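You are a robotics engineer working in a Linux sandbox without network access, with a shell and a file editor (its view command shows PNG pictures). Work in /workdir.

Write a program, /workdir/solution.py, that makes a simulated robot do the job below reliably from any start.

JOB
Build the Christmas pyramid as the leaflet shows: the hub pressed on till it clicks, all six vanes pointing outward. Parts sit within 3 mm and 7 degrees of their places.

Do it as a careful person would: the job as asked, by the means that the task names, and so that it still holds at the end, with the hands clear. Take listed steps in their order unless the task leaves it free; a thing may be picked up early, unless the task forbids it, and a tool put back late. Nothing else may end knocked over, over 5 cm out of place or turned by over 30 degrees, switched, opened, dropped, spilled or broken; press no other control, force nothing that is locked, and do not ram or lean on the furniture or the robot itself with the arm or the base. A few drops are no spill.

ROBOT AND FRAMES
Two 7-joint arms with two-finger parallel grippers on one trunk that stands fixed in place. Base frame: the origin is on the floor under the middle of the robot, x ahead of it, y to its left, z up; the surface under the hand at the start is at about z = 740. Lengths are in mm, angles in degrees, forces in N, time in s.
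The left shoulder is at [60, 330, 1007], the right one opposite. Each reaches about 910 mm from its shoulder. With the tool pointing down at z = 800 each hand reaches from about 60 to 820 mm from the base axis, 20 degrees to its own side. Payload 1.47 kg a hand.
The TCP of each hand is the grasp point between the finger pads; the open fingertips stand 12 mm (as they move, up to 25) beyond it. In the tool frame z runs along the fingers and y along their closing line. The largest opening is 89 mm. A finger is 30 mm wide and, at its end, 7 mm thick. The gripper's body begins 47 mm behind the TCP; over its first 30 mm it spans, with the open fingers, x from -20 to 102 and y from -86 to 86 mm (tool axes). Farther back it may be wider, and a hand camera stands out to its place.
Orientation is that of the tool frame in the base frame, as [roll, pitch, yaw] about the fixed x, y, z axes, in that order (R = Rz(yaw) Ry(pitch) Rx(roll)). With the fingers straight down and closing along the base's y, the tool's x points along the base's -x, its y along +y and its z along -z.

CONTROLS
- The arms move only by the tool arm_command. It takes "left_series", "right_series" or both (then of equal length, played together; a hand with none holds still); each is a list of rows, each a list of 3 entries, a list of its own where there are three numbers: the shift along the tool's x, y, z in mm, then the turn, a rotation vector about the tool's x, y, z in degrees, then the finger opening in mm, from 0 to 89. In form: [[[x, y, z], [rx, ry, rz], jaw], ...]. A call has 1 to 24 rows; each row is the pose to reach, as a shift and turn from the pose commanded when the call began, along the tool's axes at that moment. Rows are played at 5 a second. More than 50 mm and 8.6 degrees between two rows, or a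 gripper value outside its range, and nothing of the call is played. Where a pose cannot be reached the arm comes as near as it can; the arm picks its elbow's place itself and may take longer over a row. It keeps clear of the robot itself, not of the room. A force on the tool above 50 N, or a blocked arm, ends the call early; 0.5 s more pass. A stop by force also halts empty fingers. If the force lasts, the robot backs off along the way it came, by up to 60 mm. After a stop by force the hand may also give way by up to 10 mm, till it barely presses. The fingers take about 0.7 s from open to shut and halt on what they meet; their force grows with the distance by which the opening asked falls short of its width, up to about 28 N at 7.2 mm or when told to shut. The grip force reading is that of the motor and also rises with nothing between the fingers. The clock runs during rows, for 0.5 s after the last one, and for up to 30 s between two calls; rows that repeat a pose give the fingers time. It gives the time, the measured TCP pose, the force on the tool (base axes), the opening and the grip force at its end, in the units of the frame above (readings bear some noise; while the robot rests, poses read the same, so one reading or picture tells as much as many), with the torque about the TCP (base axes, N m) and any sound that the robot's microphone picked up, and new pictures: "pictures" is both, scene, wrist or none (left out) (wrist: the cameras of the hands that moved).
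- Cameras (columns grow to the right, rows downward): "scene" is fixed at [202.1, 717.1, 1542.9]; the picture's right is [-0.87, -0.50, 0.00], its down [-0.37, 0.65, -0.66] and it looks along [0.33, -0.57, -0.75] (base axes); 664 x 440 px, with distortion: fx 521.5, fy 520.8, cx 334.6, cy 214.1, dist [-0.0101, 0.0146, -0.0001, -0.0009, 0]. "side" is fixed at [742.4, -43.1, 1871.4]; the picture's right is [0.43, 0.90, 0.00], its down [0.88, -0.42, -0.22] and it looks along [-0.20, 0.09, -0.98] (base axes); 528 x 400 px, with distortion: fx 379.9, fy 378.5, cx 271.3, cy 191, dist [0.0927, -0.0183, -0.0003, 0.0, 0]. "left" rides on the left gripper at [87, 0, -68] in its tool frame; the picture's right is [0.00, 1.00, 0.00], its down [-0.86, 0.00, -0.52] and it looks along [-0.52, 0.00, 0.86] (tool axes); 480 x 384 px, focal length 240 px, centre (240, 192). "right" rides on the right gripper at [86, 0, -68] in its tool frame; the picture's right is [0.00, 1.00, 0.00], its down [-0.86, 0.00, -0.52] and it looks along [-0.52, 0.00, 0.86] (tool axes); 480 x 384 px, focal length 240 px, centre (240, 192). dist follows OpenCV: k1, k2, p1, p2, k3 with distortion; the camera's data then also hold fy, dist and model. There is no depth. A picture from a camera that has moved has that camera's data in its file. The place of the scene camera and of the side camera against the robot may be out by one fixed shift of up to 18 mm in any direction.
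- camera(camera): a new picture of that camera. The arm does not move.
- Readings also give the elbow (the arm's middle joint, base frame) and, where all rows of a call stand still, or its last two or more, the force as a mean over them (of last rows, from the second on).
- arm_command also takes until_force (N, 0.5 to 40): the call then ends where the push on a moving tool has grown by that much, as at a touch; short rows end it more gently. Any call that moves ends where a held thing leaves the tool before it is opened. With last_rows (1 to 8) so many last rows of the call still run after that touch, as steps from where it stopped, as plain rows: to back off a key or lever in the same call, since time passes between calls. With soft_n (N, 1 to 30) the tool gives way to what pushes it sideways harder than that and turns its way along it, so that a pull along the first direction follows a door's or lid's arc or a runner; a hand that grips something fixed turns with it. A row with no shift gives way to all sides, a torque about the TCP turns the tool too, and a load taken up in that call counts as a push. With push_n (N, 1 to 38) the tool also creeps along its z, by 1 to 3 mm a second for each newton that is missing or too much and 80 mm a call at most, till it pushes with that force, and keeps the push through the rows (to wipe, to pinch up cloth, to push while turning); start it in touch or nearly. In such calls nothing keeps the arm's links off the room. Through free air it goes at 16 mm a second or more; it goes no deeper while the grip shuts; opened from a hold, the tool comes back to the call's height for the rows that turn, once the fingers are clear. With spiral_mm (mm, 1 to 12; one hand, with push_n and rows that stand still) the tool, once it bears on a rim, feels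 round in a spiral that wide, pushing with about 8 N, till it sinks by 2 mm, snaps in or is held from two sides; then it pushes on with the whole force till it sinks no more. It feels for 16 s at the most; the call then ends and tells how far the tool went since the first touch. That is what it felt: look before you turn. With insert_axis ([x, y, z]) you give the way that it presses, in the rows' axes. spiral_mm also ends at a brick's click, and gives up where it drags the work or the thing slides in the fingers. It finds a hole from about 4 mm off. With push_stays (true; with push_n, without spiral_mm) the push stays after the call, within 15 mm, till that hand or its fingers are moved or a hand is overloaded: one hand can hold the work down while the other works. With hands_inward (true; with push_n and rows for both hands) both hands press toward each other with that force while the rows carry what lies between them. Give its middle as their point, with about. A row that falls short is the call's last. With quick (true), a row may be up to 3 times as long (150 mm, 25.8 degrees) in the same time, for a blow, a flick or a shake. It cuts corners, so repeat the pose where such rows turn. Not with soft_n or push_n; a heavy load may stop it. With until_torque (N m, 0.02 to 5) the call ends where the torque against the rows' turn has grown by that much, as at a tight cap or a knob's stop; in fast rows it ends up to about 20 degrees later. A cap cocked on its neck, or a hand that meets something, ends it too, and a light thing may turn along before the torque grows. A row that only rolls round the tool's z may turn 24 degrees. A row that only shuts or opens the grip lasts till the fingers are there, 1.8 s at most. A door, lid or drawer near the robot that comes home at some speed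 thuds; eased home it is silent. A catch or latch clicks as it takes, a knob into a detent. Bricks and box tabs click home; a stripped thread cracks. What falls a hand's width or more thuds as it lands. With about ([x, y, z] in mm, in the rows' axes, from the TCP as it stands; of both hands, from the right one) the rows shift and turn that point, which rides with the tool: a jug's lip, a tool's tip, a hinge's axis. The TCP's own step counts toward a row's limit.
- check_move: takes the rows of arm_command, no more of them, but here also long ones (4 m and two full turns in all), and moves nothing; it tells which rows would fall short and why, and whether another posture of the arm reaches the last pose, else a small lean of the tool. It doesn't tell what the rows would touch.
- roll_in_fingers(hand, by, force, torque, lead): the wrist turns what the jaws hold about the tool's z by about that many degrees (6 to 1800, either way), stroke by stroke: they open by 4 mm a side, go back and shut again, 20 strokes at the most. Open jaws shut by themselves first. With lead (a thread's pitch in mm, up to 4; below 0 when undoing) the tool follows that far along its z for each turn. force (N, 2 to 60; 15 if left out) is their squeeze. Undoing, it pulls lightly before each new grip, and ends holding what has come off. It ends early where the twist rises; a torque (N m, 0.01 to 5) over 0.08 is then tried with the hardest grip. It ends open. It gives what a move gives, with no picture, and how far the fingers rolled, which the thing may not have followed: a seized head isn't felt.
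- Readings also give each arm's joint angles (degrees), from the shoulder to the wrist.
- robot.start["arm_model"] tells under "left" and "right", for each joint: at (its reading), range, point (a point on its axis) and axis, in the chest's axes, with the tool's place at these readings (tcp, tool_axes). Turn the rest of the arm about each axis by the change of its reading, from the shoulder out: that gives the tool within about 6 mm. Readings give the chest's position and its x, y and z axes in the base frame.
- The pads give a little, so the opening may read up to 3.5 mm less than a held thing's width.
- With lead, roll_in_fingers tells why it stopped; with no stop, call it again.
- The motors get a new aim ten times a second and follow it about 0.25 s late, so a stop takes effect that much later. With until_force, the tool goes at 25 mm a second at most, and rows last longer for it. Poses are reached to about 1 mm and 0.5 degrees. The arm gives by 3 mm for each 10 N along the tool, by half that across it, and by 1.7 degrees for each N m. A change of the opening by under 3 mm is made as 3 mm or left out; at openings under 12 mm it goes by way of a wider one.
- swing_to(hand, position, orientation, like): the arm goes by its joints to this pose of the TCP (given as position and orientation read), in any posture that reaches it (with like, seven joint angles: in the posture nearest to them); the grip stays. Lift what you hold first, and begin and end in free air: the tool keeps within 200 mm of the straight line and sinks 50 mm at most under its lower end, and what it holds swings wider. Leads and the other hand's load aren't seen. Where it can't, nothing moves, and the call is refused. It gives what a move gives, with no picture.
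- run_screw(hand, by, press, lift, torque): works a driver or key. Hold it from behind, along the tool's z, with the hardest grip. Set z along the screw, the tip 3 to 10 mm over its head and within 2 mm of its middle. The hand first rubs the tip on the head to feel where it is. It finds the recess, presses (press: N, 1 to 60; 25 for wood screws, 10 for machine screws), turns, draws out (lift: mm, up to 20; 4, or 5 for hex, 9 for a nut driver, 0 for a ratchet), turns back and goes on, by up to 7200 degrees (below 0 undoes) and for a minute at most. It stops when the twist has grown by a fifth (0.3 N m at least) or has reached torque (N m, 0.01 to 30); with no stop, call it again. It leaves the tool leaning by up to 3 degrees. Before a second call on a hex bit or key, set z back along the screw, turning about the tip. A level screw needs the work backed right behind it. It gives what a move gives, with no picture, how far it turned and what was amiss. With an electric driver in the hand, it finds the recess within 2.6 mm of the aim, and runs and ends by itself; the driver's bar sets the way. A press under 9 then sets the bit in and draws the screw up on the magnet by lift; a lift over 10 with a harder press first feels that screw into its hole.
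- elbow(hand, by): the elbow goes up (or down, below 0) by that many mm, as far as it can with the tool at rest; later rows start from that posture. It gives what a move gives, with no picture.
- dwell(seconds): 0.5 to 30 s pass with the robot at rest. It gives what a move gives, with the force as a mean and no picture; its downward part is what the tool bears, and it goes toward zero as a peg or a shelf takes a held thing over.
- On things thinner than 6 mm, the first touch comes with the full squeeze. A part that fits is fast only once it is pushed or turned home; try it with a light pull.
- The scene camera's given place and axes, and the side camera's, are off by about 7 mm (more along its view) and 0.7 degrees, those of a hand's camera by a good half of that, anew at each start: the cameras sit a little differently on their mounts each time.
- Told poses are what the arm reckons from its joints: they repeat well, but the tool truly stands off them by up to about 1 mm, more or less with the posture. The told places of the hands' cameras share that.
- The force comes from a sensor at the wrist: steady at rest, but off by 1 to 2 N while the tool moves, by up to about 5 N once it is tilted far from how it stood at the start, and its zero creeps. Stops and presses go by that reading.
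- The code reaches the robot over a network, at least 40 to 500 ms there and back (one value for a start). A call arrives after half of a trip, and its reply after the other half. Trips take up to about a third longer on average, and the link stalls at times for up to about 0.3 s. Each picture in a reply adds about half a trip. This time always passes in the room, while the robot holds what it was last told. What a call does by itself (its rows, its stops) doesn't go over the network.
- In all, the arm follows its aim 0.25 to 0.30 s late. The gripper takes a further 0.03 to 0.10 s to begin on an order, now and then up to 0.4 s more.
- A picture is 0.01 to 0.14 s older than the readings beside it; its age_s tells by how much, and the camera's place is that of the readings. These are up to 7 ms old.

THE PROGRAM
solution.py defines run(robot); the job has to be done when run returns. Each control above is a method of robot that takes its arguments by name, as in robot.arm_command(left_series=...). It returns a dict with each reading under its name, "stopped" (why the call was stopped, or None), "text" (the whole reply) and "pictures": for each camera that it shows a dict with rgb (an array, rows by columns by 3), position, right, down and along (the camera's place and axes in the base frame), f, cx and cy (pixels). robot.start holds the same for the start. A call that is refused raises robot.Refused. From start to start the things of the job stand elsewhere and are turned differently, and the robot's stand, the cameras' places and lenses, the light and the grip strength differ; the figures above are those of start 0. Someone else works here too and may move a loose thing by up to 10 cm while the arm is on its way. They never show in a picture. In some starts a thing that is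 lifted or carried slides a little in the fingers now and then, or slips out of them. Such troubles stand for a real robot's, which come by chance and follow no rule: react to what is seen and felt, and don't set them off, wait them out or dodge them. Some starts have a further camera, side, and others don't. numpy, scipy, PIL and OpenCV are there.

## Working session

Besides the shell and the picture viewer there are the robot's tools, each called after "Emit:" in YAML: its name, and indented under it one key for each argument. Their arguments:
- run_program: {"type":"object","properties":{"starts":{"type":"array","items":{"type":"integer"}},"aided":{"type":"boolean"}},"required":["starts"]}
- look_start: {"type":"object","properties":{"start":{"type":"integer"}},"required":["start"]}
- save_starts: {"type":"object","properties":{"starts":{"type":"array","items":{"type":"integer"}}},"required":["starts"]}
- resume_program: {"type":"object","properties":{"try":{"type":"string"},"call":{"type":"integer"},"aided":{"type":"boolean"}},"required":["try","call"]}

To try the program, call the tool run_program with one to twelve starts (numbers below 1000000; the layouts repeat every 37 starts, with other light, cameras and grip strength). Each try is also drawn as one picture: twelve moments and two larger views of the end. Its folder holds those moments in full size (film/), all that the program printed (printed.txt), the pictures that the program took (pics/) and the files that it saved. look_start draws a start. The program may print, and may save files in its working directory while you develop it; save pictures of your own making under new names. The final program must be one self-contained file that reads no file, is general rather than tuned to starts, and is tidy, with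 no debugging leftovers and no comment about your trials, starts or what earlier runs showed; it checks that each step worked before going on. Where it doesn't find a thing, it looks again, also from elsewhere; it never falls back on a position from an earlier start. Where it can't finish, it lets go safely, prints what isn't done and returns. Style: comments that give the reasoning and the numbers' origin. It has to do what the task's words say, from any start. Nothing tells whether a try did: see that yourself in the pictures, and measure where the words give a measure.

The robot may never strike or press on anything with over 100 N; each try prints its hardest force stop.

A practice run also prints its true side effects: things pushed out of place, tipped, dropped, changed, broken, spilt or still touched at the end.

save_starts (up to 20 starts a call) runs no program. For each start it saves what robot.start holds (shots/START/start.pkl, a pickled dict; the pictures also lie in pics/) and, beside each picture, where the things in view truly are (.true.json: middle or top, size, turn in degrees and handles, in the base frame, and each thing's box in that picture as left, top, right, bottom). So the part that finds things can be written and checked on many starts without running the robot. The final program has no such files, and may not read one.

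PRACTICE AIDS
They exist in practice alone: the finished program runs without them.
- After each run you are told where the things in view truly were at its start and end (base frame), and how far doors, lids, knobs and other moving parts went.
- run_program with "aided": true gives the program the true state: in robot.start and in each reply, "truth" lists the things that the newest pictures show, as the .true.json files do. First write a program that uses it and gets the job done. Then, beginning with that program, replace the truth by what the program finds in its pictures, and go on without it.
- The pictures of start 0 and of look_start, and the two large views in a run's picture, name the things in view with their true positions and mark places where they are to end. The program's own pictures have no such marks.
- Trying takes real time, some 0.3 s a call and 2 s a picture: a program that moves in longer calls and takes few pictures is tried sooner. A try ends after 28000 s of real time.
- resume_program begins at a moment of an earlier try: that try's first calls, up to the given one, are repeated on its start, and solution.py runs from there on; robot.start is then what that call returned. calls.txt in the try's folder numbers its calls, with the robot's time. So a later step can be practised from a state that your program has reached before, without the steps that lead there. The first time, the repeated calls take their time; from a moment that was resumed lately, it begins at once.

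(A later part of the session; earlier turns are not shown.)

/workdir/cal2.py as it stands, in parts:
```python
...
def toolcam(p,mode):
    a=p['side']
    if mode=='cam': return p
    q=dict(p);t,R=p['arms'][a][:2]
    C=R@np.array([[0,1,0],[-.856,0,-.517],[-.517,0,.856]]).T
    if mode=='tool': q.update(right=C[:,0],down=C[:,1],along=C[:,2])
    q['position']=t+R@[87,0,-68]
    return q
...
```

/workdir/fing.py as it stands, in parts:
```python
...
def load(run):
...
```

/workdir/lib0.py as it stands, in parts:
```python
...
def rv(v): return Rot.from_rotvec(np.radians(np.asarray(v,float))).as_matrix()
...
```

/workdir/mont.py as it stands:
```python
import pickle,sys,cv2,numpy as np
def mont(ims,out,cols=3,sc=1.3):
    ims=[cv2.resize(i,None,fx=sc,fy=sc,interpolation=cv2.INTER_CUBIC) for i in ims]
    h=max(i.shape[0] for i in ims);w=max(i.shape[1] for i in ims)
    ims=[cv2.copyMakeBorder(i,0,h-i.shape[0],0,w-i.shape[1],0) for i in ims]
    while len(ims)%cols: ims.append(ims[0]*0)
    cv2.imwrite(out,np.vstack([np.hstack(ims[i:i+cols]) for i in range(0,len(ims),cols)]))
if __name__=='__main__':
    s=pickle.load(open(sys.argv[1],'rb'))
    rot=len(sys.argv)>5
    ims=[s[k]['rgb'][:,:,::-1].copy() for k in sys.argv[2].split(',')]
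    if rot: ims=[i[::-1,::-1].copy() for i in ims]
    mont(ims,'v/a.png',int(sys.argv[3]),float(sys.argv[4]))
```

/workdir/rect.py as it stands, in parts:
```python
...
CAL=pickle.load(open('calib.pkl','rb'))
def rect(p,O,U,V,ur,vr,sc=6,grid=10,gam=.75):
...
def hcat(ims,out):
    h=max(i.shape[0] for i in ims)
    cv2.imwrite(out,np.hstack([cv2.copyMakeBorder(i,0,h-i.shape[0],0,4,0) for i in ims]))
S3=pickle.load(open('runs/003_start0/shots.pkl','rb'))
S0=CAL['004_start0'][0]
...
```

View /workdir/v/a.png

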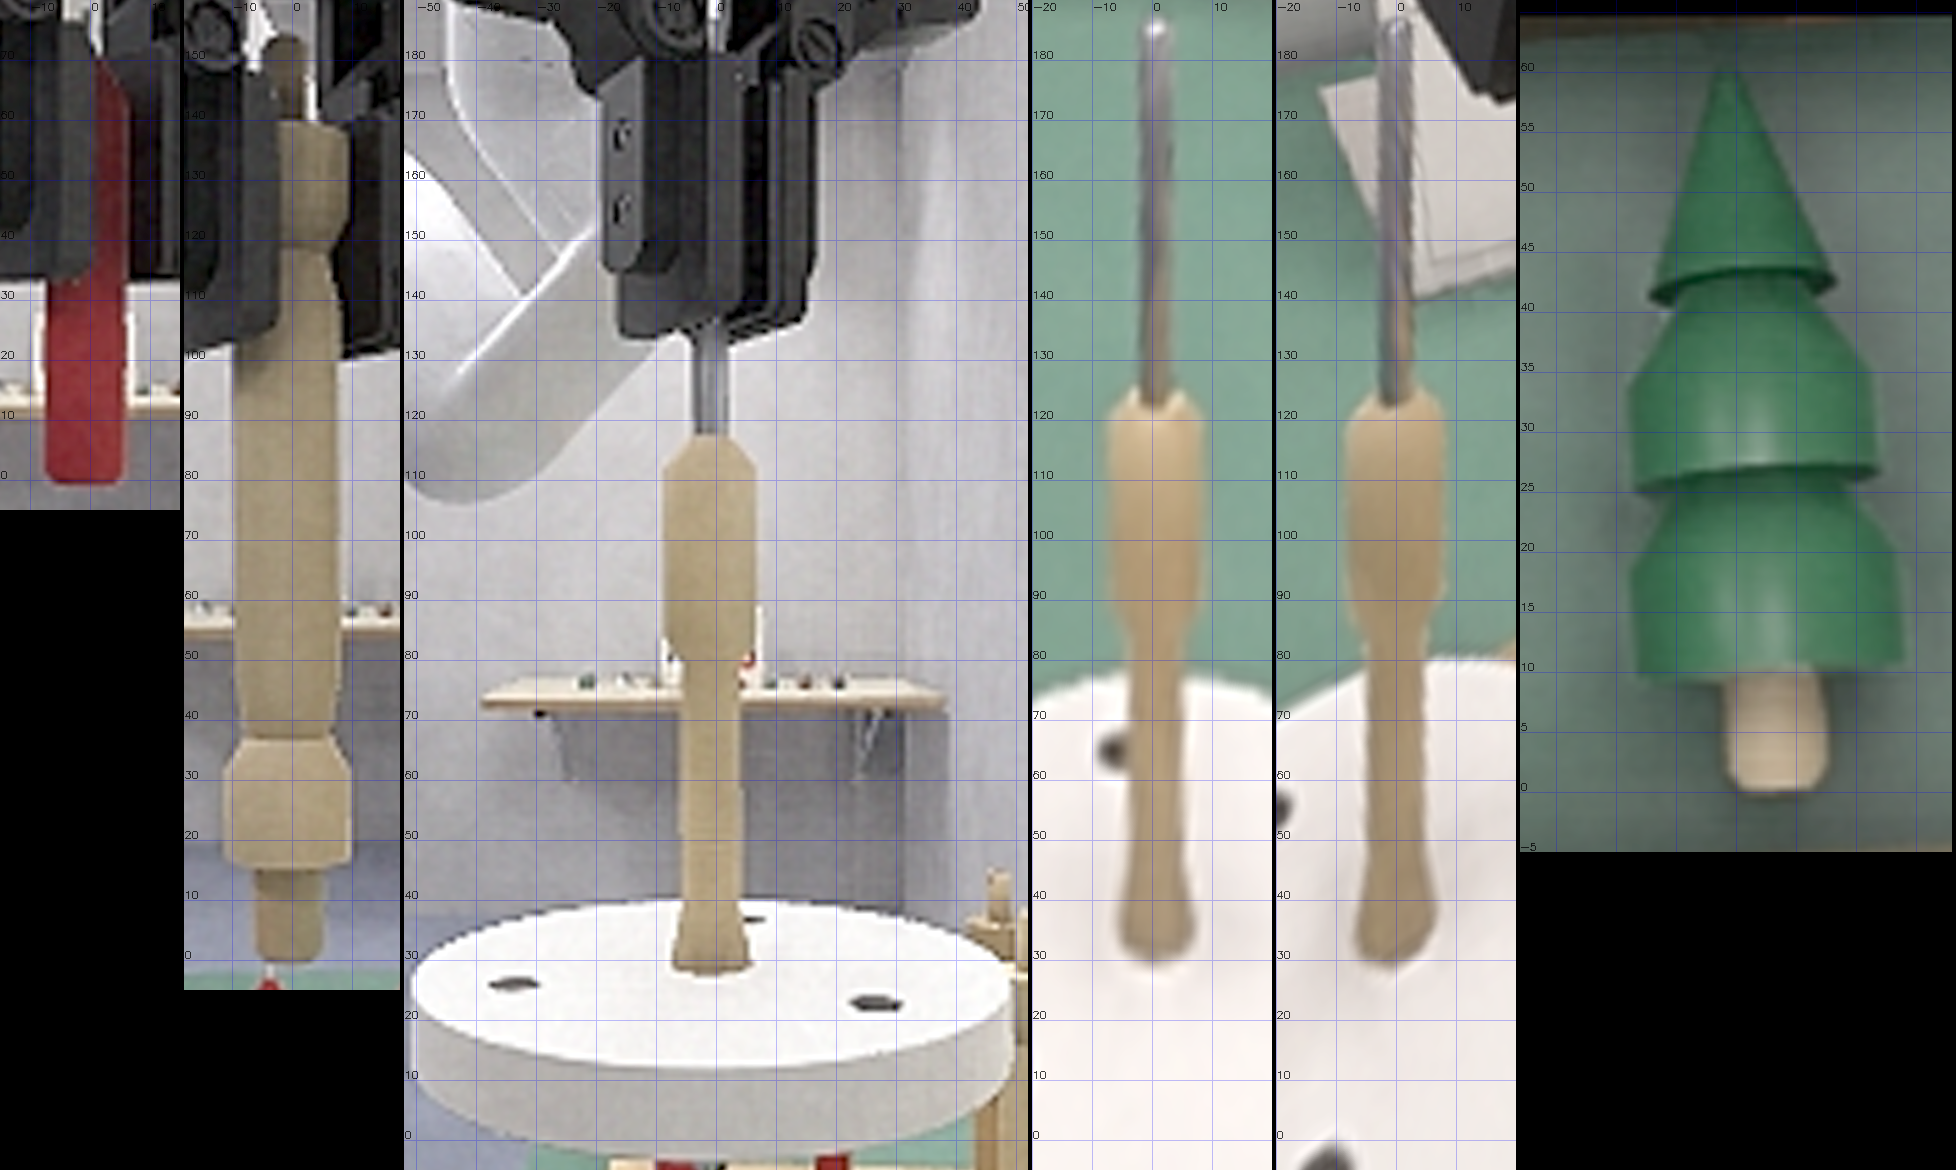

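```bash
cd /workdir; cat > t1.py <<'E'
from rect import *
S=CAL['005_start46'][0]
U=rv([0,0,76])@[1,0,0];V=rv([0,0,76])@[0,1,0]
ims=[]
for k in('va2','va3','va4','va5','va6'):
    ims.append(rect(S[k],[434,-298,747],-V,U,(-30,30),(-48,48),sc=6.4));print(k,(cam(S[k],S[k]['d'])[1]-[434,-298,747])@np.c_[-V,U,[0,0,1]])
hcat(ims,'v/a.png');a=cv2.imread('v/a.png')
ims=[rect(S['hub0'],[364,-72,764],[0,-1,0],[1,0,0],(-36,36),(-36,36),sc=8),rect(S['hub1'],[364,-72,740],[0,-1,0],[0,0,1],(-36,36),(-15,57),sc=8),
 rect(S3['base'],np.array([607.5,77,764])+rv([0,0,-4])@[-62,70,0],rv([0,0,-4])@[0,-1,0],rv([0,0,-4])@[1,0,0],(-30,20),(-32,40),sc=8),
 rect(S3['base2'],np.array([607.5,77,764])+rv([0,0,-4])@[-62,70,0],rv([0,0,-4])@[0,-1,0],[0,0,1],(-22,22),(-32,40),sc=8)]
hcat(ims,'v/b.png');b=cv2.imread('v/b.png');w=min(a.shape[1],b.shape[1])
cv2.imwrite('v/a.png',np.vstack([a[:,:w],b[:,:w]]))
E
python3 t1.py
```

```text
va2 [-26.96 -86.09 120.99]
va3 [ 53.1  -59.36 127.83]
va4 [-54.02  57.69 128.53]
va5 [ 23.15  74.77 128.13]
va6 [ 53.55  10.05 140.15]
```

View /workdir/v/a.png

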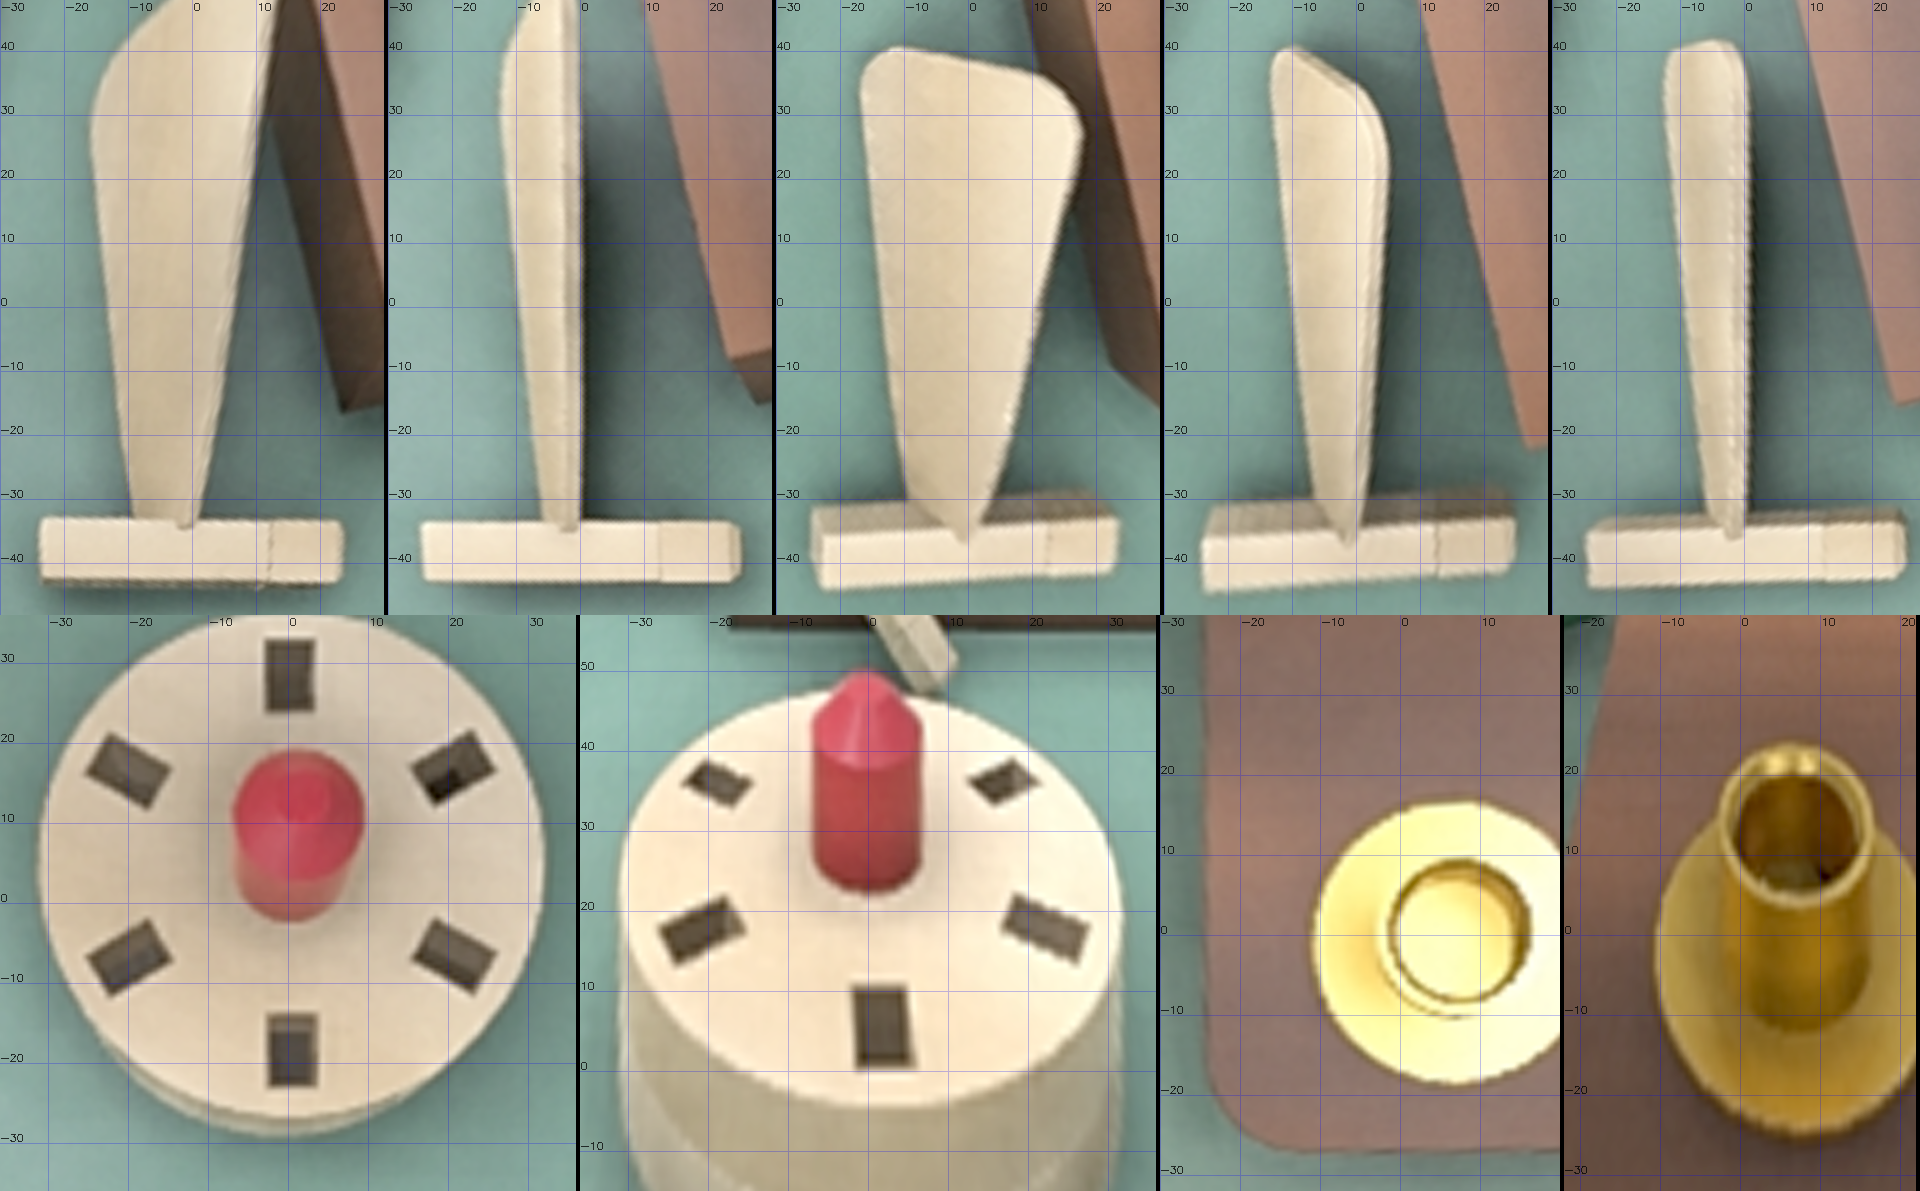

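```bash
cd /workdir; cat > t1.py <<'E'
from rect import *
ims=[]
def g(k,ax,off,ur,vr,sc):
    p=S0[k];t,R=p['arms']['left'][:2];c=R.T@(cam(p,p['d'])[1]-t);print(k,c)
    o=np.zeros(3);o[1-ax]=off*np.sign(c[1-ax])
    return rect(p,t+R@o,R[:,ax],-R[:,2],ur,vr,sc=sc,gam=.5)
ims=[g('g_side',0,0,(-75,125),(-30,290),3.3),g('g_back_near',1,10,(-95,5),(-30,150),5),g('g_back_near50',1,10,(-80,5),(-30,150),5),g('g_back_near20',1,10,(-70,5),(-30,150),5)]
hcat(ims,'v/a.png')
E
python3 t1.py
```

```text
g_side [   1.02 -302.35  -79.93]
g_back_near [-220.91  -22.96  -10.65]
g_back_near50 [-220.9   -23.27   -9.47]
g_back_near20 [-221.12  -23.09   -9.47]
```

View /workdir/v/a.png

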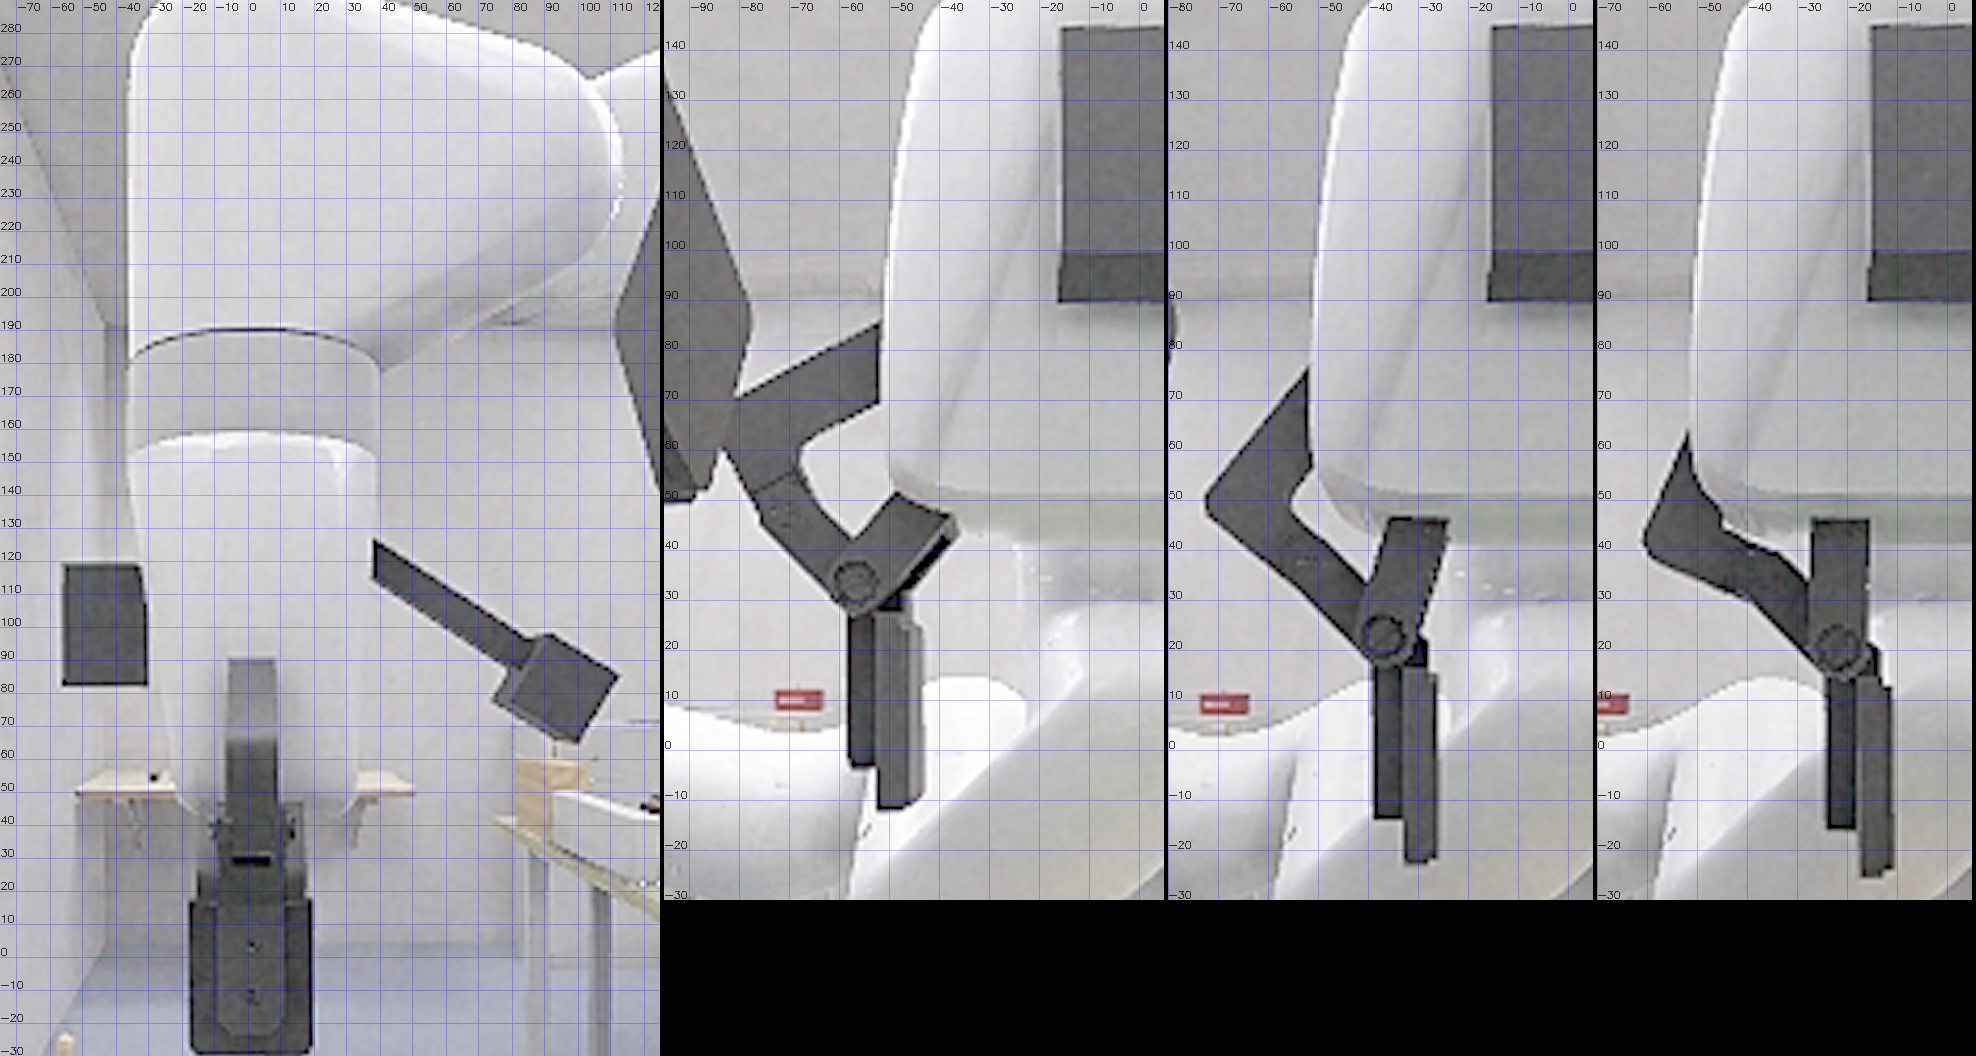

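```bash
mkdir -p /workdir/src; cd /workdir/src; cat > p0_head.py <<'E'
"""Builds the Christmas pyramid in the leaflet's order with two arms.

Every part has a small model of convex pieces. The same models serve to find the parts in the
hand cameras' pictures, to measure their poses by their edges, and to keep the arms clear of them.
A part is measured, gripped, measured again in the fingers together with the hole that it goes
into (the free hand looks from the side), lowered by feel, and then checked where it sits.

Lengths are in mm, angles in degrees, forces in N. A pose is a 4 x 4 matrix.
"""
import itertools
from functools import lru_cache

import cv2
import numpy as np
from scipy import ndimage
from scipy.spatial import ConvexHull, cKDTree
from scipy.spatial.transform import Rotation

E
cat > p1_geometry.py <<'E'

# ---------------------------------------------------------------------------------------------
# Poses
# ---------------------------------------------------------------------------------------------

X, Y, Z = np.eye(3)
TABLE = 740.0  # height of the table top, from the task


def unit(v):
    v = np.asarray(v, float)
    return v / np.maximum(np.linalg.norm(v, axis=-1, keepdims=True), 1e-12)


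def norm(v):
    return np.linalg.norm(v, axis=-1)


def heading(degrees):
    return np.array([np.cos(np.radians(degrees)), np.sin(np.radians(degrees)), 0.0])


def azimuth(v):
    return np.degrees(np.arctan2(v[1], v[0]))


def pose(place=(0, 0, 0), axes=None):
    out = np.eye(4)
    out[:3, 3] = place
    if axes is not None:
        out[:3, :3] = axes
    return out


def turn(vector, about=(0, 0, 0)):
    """The pose that turns by a rotation vector (degrees) about a point."""
    axes = cv2.Rodrigues(np.radians(np.asarray(vector, float)))[0]
    return pose(about - axes @ about, axes)


def turn_onto(a, b, about=(0, 0, 0)):
    """The least turn that brings direction a onto direction b."""
    cross = np.cross(unit(a), unit(b))
    return turn(unit(cross) * np.degrees(np.arctan2(norm(cross), unit(a) @ unit(b))), about)


def frame(place, y, z):
    """The pose with the given z axis, and its y axis as near to the given one as can be."""
    z = unit(z)
    x = unit(np.cross(y, z))
    return pose(place, np.c_[x, np.cross(z, x), z])


def inv(p):
    return pose(-p[:3, :3].T @ p[:3, 3], p[:3, :3].T)


def apply(p, points):
    return np.asarray(points, float) @ p[:3, :3].T + p[:3, 3]


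def rotvec(axes):
    return np.degrees(Rotation.from_matrix(axes[..., :3, :3]).as_rotvec())


def angle(a, b):
    return np.degrees(np.arccos(np.clip(unit(a) @ unit(b), -1, 1)))


def apart(a, b):
    """Distance and angle between two poses."""
    return norm(a[:3, 3] - b[:3, 3]), norm(rotvec(a[:3, :3].T @ b[:3, :3]))


def between(a, b, share):
    out = a @ turn(share * rotvec(a[:3, :3].T @ b[:3, :3]))
    out[:3, 3] = a[:3, 3] + share * (b[:3, 3] - a[:3, 3])
    return out


# ---------------------------------------------------------------------------------------------
# Shapes
# ---------------------------------------------------------------------------------------------

WOOD, BROWN, RED, GREEN, WHITE, BRASS, BLACK, STEEL, HOLE = range(9)


class Shape:
    """Convex pieces, each given as (corners, colour), and the outlines of holes in flat faces."""

    def __init__(self, pieces, holes=()):
        self.corners = [np.asarray(corners, float) for corners, _ in pieces]
        self.colours = np.array([colour for _, colour in pieces])
        self.points = np.vstack(self.corners)
        self.middle = (self.points.min(0) + self.points.max(0)) / 2
        self.radius = norm(self.points - self.middle).max()
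        self.hulls = [ConvexHull(corners) for corners in self.corners]
        planes, edges, self.first_plane = [], [], []
        for k, hull in enumerate(self.hulls):
            faces, face_of = np.unique(hull.equations.round(5), axis=0, return_inverse=True)
            first = sum(map(len, planes))
            self.first_plane.append(first)
            planes.append(faces)
            face_of = face_of.ravel()
            one, corner = np.nonzero(face_of[:, None] < face_of[hull.neighbors])
            ends = [hull.points[hull.simplices[one, (corner + i) % 3]] for i in (1, 2)]
            edges.append((*ends, first + face_of[one], first + face_of[hull.neighbors[one, corner]],
                          np.full(len(one), k)))
        self.planes = np.vstack(planes)
        self.edge_a, self.edge_b, self.face_a, self.face_b, self.piece = map(np.concatenate, zip(*edges))
        self.centres = np.array([corners.mean(0) for corners in self.corners])
        self.holes = list(holes)
        self._skin = None

    def skin(self, spacing=3.0):
        """Points on the surface, close enough that no finger fits between them."""
        if self._skin is None:
            found = [self.points]
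            for hull in self.hulls:
                for a, b, c in hull.points[hull.simplices]:
                    n = int(max(norm(b - a), norm(c - a), norm(c - b)) / spacing * 1.5) + 1
                    u, v = np.nonzero(np.tri(n + 1, dtype=bool)[::-1])
                    found.append(a + np.outer(u / n, b - a) + np.outer(v / n, c - a))
            found = np.vstack(found)
            self._skin = found[np.unique(np.round(found / spacing), axis=0, return_index=True)[1]]
        return self._skin

    def gaps(self, points):
        """Distance of each point from each piece: below 0 inside, never too large outside."""
        return np.maximum.reduceat(points @ self.planes[:, :3].T + self.planes[:, 3], self.first_plane, 1)

    def entries(self, eye, points):
        """Where each ray enters each piece (0 at the eye, 1 at its point); infinite if it misses."""
        rate = (points - eye) @ self.planes[:, :3].T
        rate[np.abs(rate) < 1e-9] = 1e-9
        at = -(self.planes[:, :3] @ eye + self.planes[:, 3]) / rate
        enter = np.maximum.reduceat(np.where(rate < 0, at, -np.inf), self.first_plane, 1)
        leave = np.minimum.reduceat(np.where(rate > 0, at, np.inf), self.first_plane, 1)
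        return np.where((enter < leave) & (leave > 0), enter, np.inf)


def ring(radius, z, centre=(0, 0), sides=16):
    turns = np.linspace(0, 2 * np.pi, sides, endpoint=False)
    return np.c_[centre[0] + radius * np.cos(turns), centre[1] + radius * np.sin(turns), np.full(sides, z)]


def lathe(*profile, centre=(0, 0)):
    """Corners of a turned piece from its (radius, height) profile."""
    sides = 40 if max(r for r, _ in profile) > 15 else 20
    return np.vstack([ring(r, z, centre, sides) for r, z in profile])


def box(xs, ys, zs):
    return np.array(list(itertools.product(xs, ys, zs)), float)


def slab(half_x, half_y, rounding, zs):
    """Corners of a plate with rounded corners."""
    arc = ring(rounding, 0, sides=20)
    arc = turn(9 * Z)[:3, :3].dot(arc.T).T / np.cos(np.radians(9))
    outline = arc + np.sign(arc) * [half_x - rounding, half_y - rounding, 0]
    return np.vstack([outline + z * Z for z in zs])


def slot(place, yaw, half_x, half_y):
    corners = np.array([[1, 1, 0], [-1, 1, 0], [-1, -1, 0], [1, -1, 0]]) * [half_x, half_y, 0]
    return apply(pose(place) @ turn(yaw * Z), corners)


E
cat > p2_models.py <<'E'
# The kit, as measured in close-ups of the hand cameras. Each part's origin is the middle of its
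# lowest face, and its z points up as it sits in the finished pyramid.
BASE_TOP, POST_X = 24.0, 74.0
CUPS = [(x * 69.0, y * 63.0) for x in (1, -1) for y in (1, -1)]
PLATTER_TOP, FIR_CIRCLE = 35.0, 33.0
HUB_TOP, SLOT_CIRCLE = 24.0, 23.5
BLADE = pose((0, 0, 28.0)) @ turn(30 * X)  # the blade's plane, in the vane


def blade_corners(root=4.0, wide=16.5, tip=77.5, thick=1.25):
    edge = [(4.0, root), (tip - 7.0, wide - 0.4), (tip - 4.2, wide - 0.7), (tip - 1.8, wide - 2.1),
            (tip - 0.4, wide - 4.0), (tip, wide - 6.2)]
    return apply(BLADE, [(x, s * y, z) for x, y in edge for s in (1, -1) for z in (thick, -thick)])


SHAPES = {
    'base': Shape([(slab(95, 90, 12, (0, BASE_TOP)), BROWN)]
                  + [(lathe((17.5, BASE_TOP), (17.5, BASE_TOP + 1.5), centre=c), BRASS) for c in CUPS]
                  + [(lathe((9.5, BASE_TOP), (9.5, 40), centre=c), BRASS) for c in CUPS],
                  [ring(r, BASE_TOP, (x, 0)) for x, r in ((0, 3.4), (POST_X, 6.2), (-POST_X, 6.2))]),
    'spindle': Shape([(lathe((2, 0), (3, 1), (3, 21)), STEEL),
                      (lathe((48, 21), (48, PLATTER_TOP)), WHITE),
                      (lathe((6.5, PLATTER_TOP), (5, 45)), WOOD),
                      (lathe((5, 45), (5, 82)), WOOD),
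                      (lathe((5, 82), (7.8, 90), (7.8, 117), (4.5, 123)), WOOD),
                      (lathe((3, 123), (3, 185), (2, 186)), STEEL)],
                     [ring(4.5, PLATTER_TOP, FIR_CIRCLE * heading(a)) for a in (0, 120, 240)]),
    'fir': Shape([(lathe((3, 0), (4.2, 1.3), (4.2, 10)), WOOD),
                  (lathe((11.4, 10), (11.4, 18), (7, 26)), GREEN),
                  (lathe((10.3, 26), (10.3, 34), (6.2, 42)), GREEN),
                  (lathe((8, 42), (0.8, 60)), GREEN)]),
    'post': Shape([(lathe((4.6, 0), (5.9, 1.5), (5.9, 16)), WOOD),
                   (lathe((10.5, 16), (10.5, 32), (7.5, 37)), WOOD),
                   (lathe((7.5, 37), (8.5, 44), (8.5, 112), (7.5, 119)), WOOD),
                   (lathe((7.5, 119), (10.5, 124), (10.5, 140)), WOOD),
                   (lathe((4.2, 140), (4.2, 152.5), (3, 154)), WOOD)]),
    'bar': Shape([(slab(90, 14, 6, (0, 16)), RED)],
                 [ring(r, z, (x, 0))[::way] for x, r in ((0, 3.7), (POST_X, 4.7), (-POST_X, 4.7))
                  for z, way in ((16, 1), (0, -1))]),
    'candle': Shape([(lathe((5.8, 0), (6.9, 1.2), (6.9, 62), (2, 68)), RED)]),
    'hub': Shape([(lathe((31.5, 0), (31.5, HUB_TOP)), WOOD),
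                  (lathe((7, HUB_TOP), (7, 42), (3, 48)), RED)],
                 [slot(SLOT_CIRCLE * heading(a) + HUB_TOP * Z, a, 4.6, 3.1) for a in range(0, 360, 60)]),
    'vane': Shape([(np.vstack([box((-4.5, 4.5), (-3, 3), (1, 48)), box((-3.6, 3.6), (-2.1, 2.1), (0,))]), WOOD),
                   (blade_corners(), WOOD)]),
}


# The gripper, from the task's figures and from pictures that one hand took of the other.
def fingertip(opening):
    """How far the fingertips stand beyond the TCP: each finger swings on links 55 mm long."""
    return -30.0 + np.sqrt(55.0 ** 2 - (opening / 2 - 7.5) ** 2)


def pad_corners(opening, side):
    tip, y = fingertip(opening), opening / 2
    lying = turn(90 * X)
    face = apply(lying, slab(15, 18.5, 3, (0,)))
    back = apply(lying, slab(16, 19, 3, (0,)))
    corners = np.vstack([face + y * Y, back + (y + 2) * Y, back + (y + 7) * Y]) + (tip - 19) * Z
    return corners * [1, side, 1]


@lru_cache(maxsize=None)
def gripper(opening):
    tip, y = fingertip(opening), opening / 2
    pieces = []
    for side in (1, -1):
        knuckle = box((-14.5, 14.5), (y + 3, y + 19), (tip - 52, tip - 38))
        elbow = box((-7.5, 7.5), (y + 28, y + 43 + y * 0.0), (tip - 80, tip - 63))
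        pieces += [pad_corners(opening, side)] + [corners * [1, side, 1] for corners in (
            box((-9, 9), (y + 6, y + 14), (tip - 40, tip - 9)),
            np.vstack([knuckle, box((-14.5, 14.5), (13, 27), (-75,))]),
            np.vstack([knuckle * [0.52, 1, 1], elbow]),
            np.vstack([elbow, box((-7.5, 7.5), (35,), (-100, -80))]))]
    camera = apply(pose((93, 0, -81)) @ turn(-31 * Y), box((-14, 14), (-14, 14), (-14, 14)))
    pieces += [np.vstack([box((-20, 20), (-46, 46), (-45,)), box((-28, 28), (-51, 51), (-90,)),
                          box((-38, 38), (-42, 42), (-150, -190))]),
               box((-58, -25), (-15, 15), (-121, -80)),
               np.vstack([box((35,), (-6, 6), (-127, -113)), box((86,), (-6, 6), (-95, -82))]),
               camera]
    return Shape([(corners, BLACK) for corners in pieces])


@lru_cache(maxsize=None)
def fingers(opening):
    """What a hand's own camera can see of its gripper."""
    return Shape([(corners, BLACK) for corners in gripper(opening).corners[:11]])


@lru_cache(maxsize=None)
def pads(opening):
    return Shape([(pad_corners(opening, side), BLACK) for side in (1, -1)])


E
cat > p3_vision.py <<'E'
# ---------------------------------------------------------------------------------------------
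# Pictures
# ---------------------------------------------------------------------------------------------

def ramp(value, zero, one):
    return np.clip((value - zero) / (one - zero), 0, 1)


def sample(image, uv):
    """The image between its pixels. A pixel's middle is at its index plus a half."""
    flat = (uv.reshape(-1, uv.shape[-2], 2) - 0.5).astype(np.float32)
    out = cv2.remap(image, flat, None, cv2.INTER_LINEAR, borderMode=cv2.BORDER_REPLICATE)
    return out.reshape(uv.shape[:-1] + image.shape[2:])


class View:
    """One picture, its camera's pose, and the grippers that may hide things in it."""

    def __init__(self, picture, camera, screens=(), cloth=None):
        self.rgb = cv2.GaussianBlur(picture['rgb'].astype(np.float32), (0, 0), 0.6)
        self.size = np.array(self.rgb.shape[1::-1])
        self.f, self.centre = picture['f'], np.array([picture['cx'], picture['cy']])
        self.camera, self.screens = camera, list(screens)
        self.cloth = cloth
        self.maps = None

    @property
    def eye(self):
        return self.camera[:3, 3]

    def project(self, points):
        local = (points - self.eye) @ self.camera[:3, :3]
        depth = np.maximum(local[..., 2], 5.0)
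        return local[..., :2] / depth[..., None] * self.f + self.centre, depth

    def rays(self, uv):
        flat = (np.asarray(uv, float) - self.centre) / self.f
        return np.concatenate([flat, np.ones_like(flat[..., :1])], -1) @ self.camera[:3, :3].T

    def at_height(self, uv, z):
        rays = self.rays(uv)
        return self.eye + rays * (z - self.eye[2]) / np.minimum(rays[..., 2:], -1e-3)

    def shows(self, uv, border=4):
        return ((uv > border) & (uv < self.size - border)).all(-1)

    def colour(self, which):
        if self.maps is None:
            self.maps = colour_maps(self.rgb, self.cloth)
        return self.maps[which]


def hidden(eye, points, screens):
    """Which of the points lie behind one of the (shape, pose) screens."""
    out = np.zeros(len(points), bool)
    if not len(points):
        return out
    rays = points - eye
    for shape, at in screens:
        to_middle = apply(at, shape.middle) - eye
        along = np.clip(rays @ to_middle / (rays ** 2).sum(1), 0, 1)
        near = ~out & (norm(rays * along[:, None] - to_middle) < shape.radius)
        if near.any():
            back = inv(at)
            out[near] = (shape.entries(apply(back, eye), apply(back, points[near])) < 1).any(1)
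    return out


def outline(view, shape, at, screens, spacing):
    """Samples of the shape's visible outline and hole rims, about `spacing` pixels apart.

    Gives their places on the shape, their outward normals in the picture, the colour inside of
    each, and the share of a full step that each stands for.
    """
    eye = apply(inv(at), view.eye)
    front = shape.planes[:, :3] @ eye + shape.planes[:, 3] > 0
    rim = front[shape.face_a] != front[shape.face_b]
    a, b, piece = shape.edge_a[rim], shape.edge_b[rim], shape.piece[rim]
    inner, colour = shape.centres[piece], shape.colours[piece]
    for hole in shape.holes:
        middle = hole.mean(0)
        if unit(np.cross(hole[0] - middle, hole[1] - middle)) @ unit(eye - middle) > 0.25:
            a, b = np.vstack([a, hole]), np.vstack([b, np.roll(hole, 1, 0)])
            inner = np.vstack([inner, np.tile(middle, (len(hole), 1))])
            colour = np.r_[colour, np.full(len(hole), HOLE)]
            piece = np.r_[piece, np.full(len(hole), -1)]
    # A hole's rim is short but sharp, and it is what the parts go into, so it gets more samples.
    steps = norm(view.project(apply(at, a))[0] - view.project(apply(at, b))[0]) / spacing
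    steps = np.minimum(steps * np.where(colour == HOLE, 2.5, 1), 200)
    count = np.ceil(steps).astype(int)
    edge = np.repeat(np.arange(len(a)), count)
    share = (np.arange(len(edge)) - np.repeat(np.cumsum(count) - count, count) + 0.5) / count[edge]
    points = a[edge] + share[:, None] * (b - a)[edge]
    outward = unit(np.cross(a - eye, b - eye))
    outward = (outward * np.sign(((a - inner) * outward).sum(1))[:, None])[edge]
    colour, piece, weight = colour[edge], piece[edge], steps[edge] / count[edge]
    uv, depth = view.project(apply(at, points))
    pixel = outward * (depth / view.f)[:, None]
    # No edge shows where a piece is hidden by another, or passes before one of its own colour.
    entries = shape.entries(eye, points + 0.7 * pixel)
    entries[piece[:, None] == np.arange(entries.shape[1])] = np.inf
    alike = shape.colours == colour[:, None]
    seen = view.shows(uv) & (depth > 20) & ~((entries < 0.995) | (alike & np.isfinite(entries))).any(1)
    for side in (3, -2):
        seen[seen] = ~hidden(view.eye, apply(at, (points + side * pixel)[seen]), screens)
    normal = unit(outward @ at[:3, :3].T @ view.camera[:3, :2])
    return points[seen], normal[seen], colour[seen], weight[seen]


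def find_edges(view, uv, normal, colour, reach):
    """Looks along each normal for steps of colour that fit the part; gives the best three."""
    offsets = np.arange(-reach - 2, reach + 2.01, 0.5)
    line = uv[:, None] + offsets[:, None] * normal[:, None]
    across = (normal[:, ::-1] * [1, -1])[:, None] * np.where(colour == HOLE, 0.5, 1.0)[:, None, None]
    rgb = sum(sample(view.rgb, line + side * across) for side in (-1, 0, 1)) / 3
    step = rgb[:, 2:] - rgb[:, :-2]
    size = norm(step)[:, 2:-2]
    level = norm(rgb)[:, 4:-4] + 40
    match = np.zeros(line.shape[:2])
    for which in np.unique(colour):
        if which not in (HOLE, STEEL):
            match[colour == which] = sample(view.colour(which), line[colour == which])
    inside, outside = match[:, :-8], match[:, 8:]
    fits = (0.1 + 0.9 * inside) * (1 - 0.6 * outside)
    brighter = step.sum(2)[:, 3:-3] > 0
    fits[colour == HOLE] = brighter[colour == HOLE]
    fits[colour == BLACK] *= brighter[colour == BLACK]
    fits[colour == STEEL] = 0.6
    before, here, after = size[:, :-2], size[:, 1:-1], size[:, 2:]
    contrast = here / level
    worth = fits * ramp(contrast, 0.015, 0.07) * (1 + contrast) * ((here >= before) & (here > after))
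    peak = offsets[4:-4] + 0.25 * (before - after) / np.minimum(before - 2 * here + after, -1e-6)
    best = np.argsort(-worth, 1)[:, :3]
    return np.take_along_axis(peak, best, 1), np.take_along_axis(worth, best, 1)


class Body:
    """A shape whose pose is to be measured, with how far off its guessed pose may be.

    `doubt` is along and about the body's own axes (mm, degrees), the turns about `pivot`.
    """

    def __init__(self, shape, at, doubt, pivot=None):
        self.shape, self.at = shape, at.copy()
        self.pivot = shape.middle if pivot is None else np.asarray(pivot, float)
        self.guess, self.doubt = at.copy(), np.asarray(doubt, float)
        self.support, self.length, self.spread = 0.0, 0.0, self.doubt

    def strayed(self):
        move = inv(self.guess) @ self.at
        return np.r_[apply(move, self.pivot) - self.pivot, rotvec(move)]

    def nudge(self, step):
        self.at = self.at @ pose(step[:3]) @ turn(step[3:], self.pivot)

    def shape_in(self, view):
        return self.shape

    def unsure(self, point):
        """The largest standard error of a point of the body."""
        lever = np.c_[np.eye(3), np.radians(np.cross(np.eye(3), point - self.pivot)).T]
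        return np.sqrt(np.linalg.eigvalsh(lever @ self.covariance @ lever.T)[-1])


def fit(views, bodies, screens=(), reaches=(8, 5, 3, 2), slack=0.05, spacing=4.0):
    """Moves the bodies till their outlines lie on the edges in the views.

    Each round looks for edges within a shorter reach (pixels) and solves a robust least squares
    problem. Every view after the first may shift by about `slack` mm, since two arms, or two
    postures of one, do not reckon quite alike. Leaves in each body the share of its outline that
    lies on edges (support), that outline's length in pixels, and its pose's covariance.
    """
    first_shift = 6 * len(bodies)
    doubt = np.concatenate([body.doubt for body in bodies] + [np.full(3, 0.01), np.full(3 * len(views) - 3, slack)])
    shifts = np.zeros((len(views), 3))
    for reach in reaches:
        rows, places, worths, weights, owners = [], [], [], [], []
        for (v, view), (k, body) in itertools.product(enumerate(views), enumerate(bodies)):
            moved = pose(shifts[v])
            others = [(other.shape_in(view), moved @ other.at) for other in bodies if other is not body]
            at = moved @ body.at
            points, normal, colour, weight = outline(view, body.shape_in(view), at,
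                                                     [*view.screens, *screens, *others], spacing)
            if not len(points):
                continue
            uv, depth = view.project(apply(at, points))
            place, worth = find_edges(view, uv, normal, colour, reach)
            # Pixels along the normal for each mm that the point moves.
            pull = np.c_[normal * view.f, -(normal * (uv - view.centre)).sum(1)] / depth[:, None]
            pull = pull @ view.camera[:3, :3].T
            local = pull @ at[:3, :3]
            row = np.zeros((len(points), len(doubt)))
            row[:, 6 * k:6 * k + 6] = np.c_[local, np.radians(np.cross(points - body.pivot, local))]
            row[:, first_shift + 3 * v:first_shift + 3 * v + 3] = pull
            for store, value in zip((rows, places, worths, weights, owners),
                                    (row, place, worth, weight, np.full(len(points), k))):
                store.append(value)
        if not rows:
            for body in bodies:
                body.support, body.length, body.covariance = 0.0, 0.0, np.diag(body.doubt ** 2)
            return bodies
        row, place, worth, weight, owner = map(np.concatenate, (rows, places, worths, weights, owners))
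        strayed = np.concatenate([body.strayed() for body in bodies] + [shifts.ravel()])
        step, every = np.zeros(len(doubt)), np.arange(len(row))
        for width in reach * np.array([0.8, 0.55, 0.4, 0.3, 0.25]):
            miss = place - (row @ step)[:, None]
            trust = worth / (1 + (miss / width) ** 2) ** 2
            best = trust.argmax(1)
            # Neighbouring samples err alike, so each counts as if it were good to 0.7 px only.
            weighted = row.T * (weight * np.minimum(trust[every, best], 1) / 0.7 ** 2)
            information = weighted @ row + np.diag(doubt ** -2.0)
            step = np.linalg.solve(information, weighted @ place[every, best] - strayed / doubt ** 2)
        for k, body in enumerate(bodies):
            body.nudge(step[6 * k:6 * k + 6])
        shifts += step[first_shift:].reshape(-1, 3)
    on_edge = (ramp(worth, 0.08, 0.3) * ramp(np.abs(place - (row @ step)[:, None]), 1.4, 0.7)).max(1)
    covariance = np.linalg.inv(information)
    for k, body in enumerate(bodies):
        mine = weight * (owner == k)
        body.length = mine.sum() * spacing
        body.support = (mine * on_edge).sum() / max(mine.sum(), 1e-6)
        body.covariance = covariance[6 * k:6 * k + 6, 6 * k:6 * k + 6]
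    return bodies


def cloth_colour(rgb):
    """The colour of the green table in a picture, or None where too little of it shows."""
    r, g, b = np.moveaxis(rgb[::3, ::3].astype(float) + 1, 2, 0)
    green = (g > 1.12 * r) & (g < 1.9 * r) & (g > 1.02 * b) & (g > 70)
    if green.mean() < 0.03:
        return None
    lit = green & (g >= np.percentile(g[green], 40))
    return np.array([np.median(channel[lit]) for channel in (r, g, b)])


def colour_maps(rgb, cloth):
    """How well each pixel fits each of the kit's colours, from 0 to 1.

    Colours are taken as logarithmic ratios to the table's, which removes a camera's cast and gain.
    """
    r, g, b = np.moveaxis(np.log((cv2.GaussianBlur(rgb, (0, 0), 0.5) + 6) / (cloth + 6)), 2, 0)
    red, blue, light = r - g, b - g, g
    return {
        WOOD: ramp(red, .2, .3) * ramp(red, .8, .66) * ramp(blue, .14, .06) * ramp(blue, -.6, -.45) * ramp(light, -.75, -.45),
        BROWN: ramp(red, .35, .48) * ramp(red, 1.1, .95) * ramp(light, .0, -.15) * ramp(blue, -.6, -.45),
        RED: ramp(red, .75, .95) * ramp(blue, -.05, .1),
        GREEN: ramp(red, -.1, -.25) * ramp(light, -.1, -.3),
        WHITE: ramp(red, .15, .25) * ramp(red, .5, .42) * ramp(blue, .0, .07) * ramp(blue, .28, .2) * ramp(light, -.2, .05),
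        BRASS: ramp(blue, -.25, -.45) * ramp(red, .15, .3),
        BLACK: ramp(light, -.7, -1.0) * ramp(red, .0, .12),
    }


E
cd ..; cat > dev.py <<'E'
import glob,os,sys,pickle,time
exec(compile(''.join(open(f).read() for f in sorted(glob.glob('/workdir/src/p*.py'))),'/workdir/_all.py','exec'))
open('/workdir/_all.py','w').write(''.join(open(f).read() for f in sorted(glob.glob('/workdir/src/p*.py'))))
np.set_printoptions(precision=2,suppress=True,linewidth=200)
def told(p):
    C=np.c_[p['right'],p['down'],p['along']];u,_,v=np.linalg.svd(C);return pose(p['position'],u@v)
def draw(view,items,screens=(),sc=3,crop=True,pad=25,size=None):
    P=[]
    for shape,at in items:
        pts,n,c,w=outline(view,shape,at,[*view.screens,*screens,*[i for i in items if i[1] is not at]],3)
        if len(pts): P.append(view.project(apply(at,pts))[0])
    P=np.vstack(P) if P else np.array([[240,192.]])
    lo=np.maximum(P.min(0)-pad,0).astype(int);hi=np.minimum(P.max(0)+pad,view.size).astype(int)
    if not crop: lo,hi=np.array([0,0]),view.size
    if size: sc=min(6,size/max(hi-lo))
    im=cv2.resize(view.rgb[lo[1]:hi[1],lo[0]:hi[0],::-1].astype(np.uint8),None,fx=sc,fy=sc,interpolation=cv2.INTER_CUBIC)
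    for u in (P-lo)*sc: cv2.circle(im,tuple(np.round((u-.5)*16).astype(int)),16 if sc>1.5 else 8,(255,0,255),-1,cv2.LINE_AA,4)
    return im[::-1,::-1].copy()
def sheet(ims,out='/workdir/v/a.png',width=1900,labels=None):
    rows=[[]];w=0
    for k,i in enumerate(ims):
        if labels: i=i.copy();cv2.putText(i,str(labels[k]),(2,12),0,.45,(0,0,0),3);cv2.putText(i,str(labels[k]),(2,12),0,.45,(0,255,255),1)
        if w+i.shape[1]>width and rows[-1]: rows.append([]);w=0
        rows[-1].append(i);w+=i.shape[1]+2
    R=[]
    for r in rows:
        h=max(i.shape[0] for i in r);R.append(np.hstack([cv2.copyMakeBorder(i,0,h-i.shape[0]+2,0,2,0) for i in r]))
    w=max(r.shape[1] for r in R)
    cv2.imwrite(out,np.vstack([cv2.copyMakeBorder(r,0,0,0,w-r.shape[1],0) for r in R]))
E
cat > t1.py <<'E'
from dev import *
from scipy.optimize import least_squares
CAL=pickle.load(open('calib.pkl','rb'))
# finger edges in every calibrated hand
ims=[]
for run,(S,CT) in CAL.items():
  for side in('left','right'):
    C,t=CT[side];vs=[]
    for k,p in S.items():
        if k.startswith('jaw'+side) and p['arms'][side][2]>20:
            w=round(p['arms'][side][2],1);v=View(p,pose(t,C),cloth=cloth_colour(p['rgb']));v.w=w;vs.append(v)
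            v.screens=[(Shape([(c,BLACK) for i,c in enumerate(fingers(w).corners) if i not in(0,5)]),np.eye(4))]
    b=Body(pads(89),np.eye(4),[5,5,5,1,1,1]);b.shape_in=lambda v:pads(v.w)
    t0=time.time();fit(vs,[b]);print(run,side,b.strayed(),round(b.support,2),int(b.length),np.sqrt(np.diag(b.covariance)),time.time()-t0,vs[0].cloth)
    if run=='005_start46' and side=='right': ims=[draw(v,[(pads(v.w),b.at)],sc=4,pad=8) for v in vs[::2]]
sheet(ims,width=2000)
E
python3 t1.py
```

```text
005_start9 left [ 0.17  0.82  0.81  0.34 -1.   -0.2 ] 0.81 1770 [0.06 0.06 0.08 0.11 0.25 0.12] 0.12909483909606934 [116. 148. 122.]
005_start9 right [ 0.12  0.37  0.32  0.07 -1.82 -0.06] 0.81 1566 [0.09 0.07 0.1  0.13 0.32 0.13] 0.0999443531036377 [112. 149. 127.]
005_start46 left [ 0.98  0.13 -0.28 -0.14 -1.96  0.18] 0.82 1897 [0.05 0.05 0.07 0.09 0.19 0.1 ] 0.10268521308898926 [109. 146. 134.]
005_start46 right [ 0.78 -0.17  0.5  -0.04 -2.07 -0.  ] 0.79 1841 [0.06 0.06 0.08 0.11 0.24 0.12] 0.09192585945129395 [125. 165. 152.]
004_start0 left [-0.19 -0.45 -0.69  0.01 -1.03 -0.03] 0.77 854 [0.18 0.09 0.15 0.16 0.54 0.17] 0.04666304588317871 [118. 150. 133.]
004_start0 right [ 0.56  0.43  1.19  0.04 -0.82 -0.11] 0.79 806 [0.18 0.08 0.14 0.16 0.56 0.17] 0.04554605484008789 [130. 165. 149.]
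```

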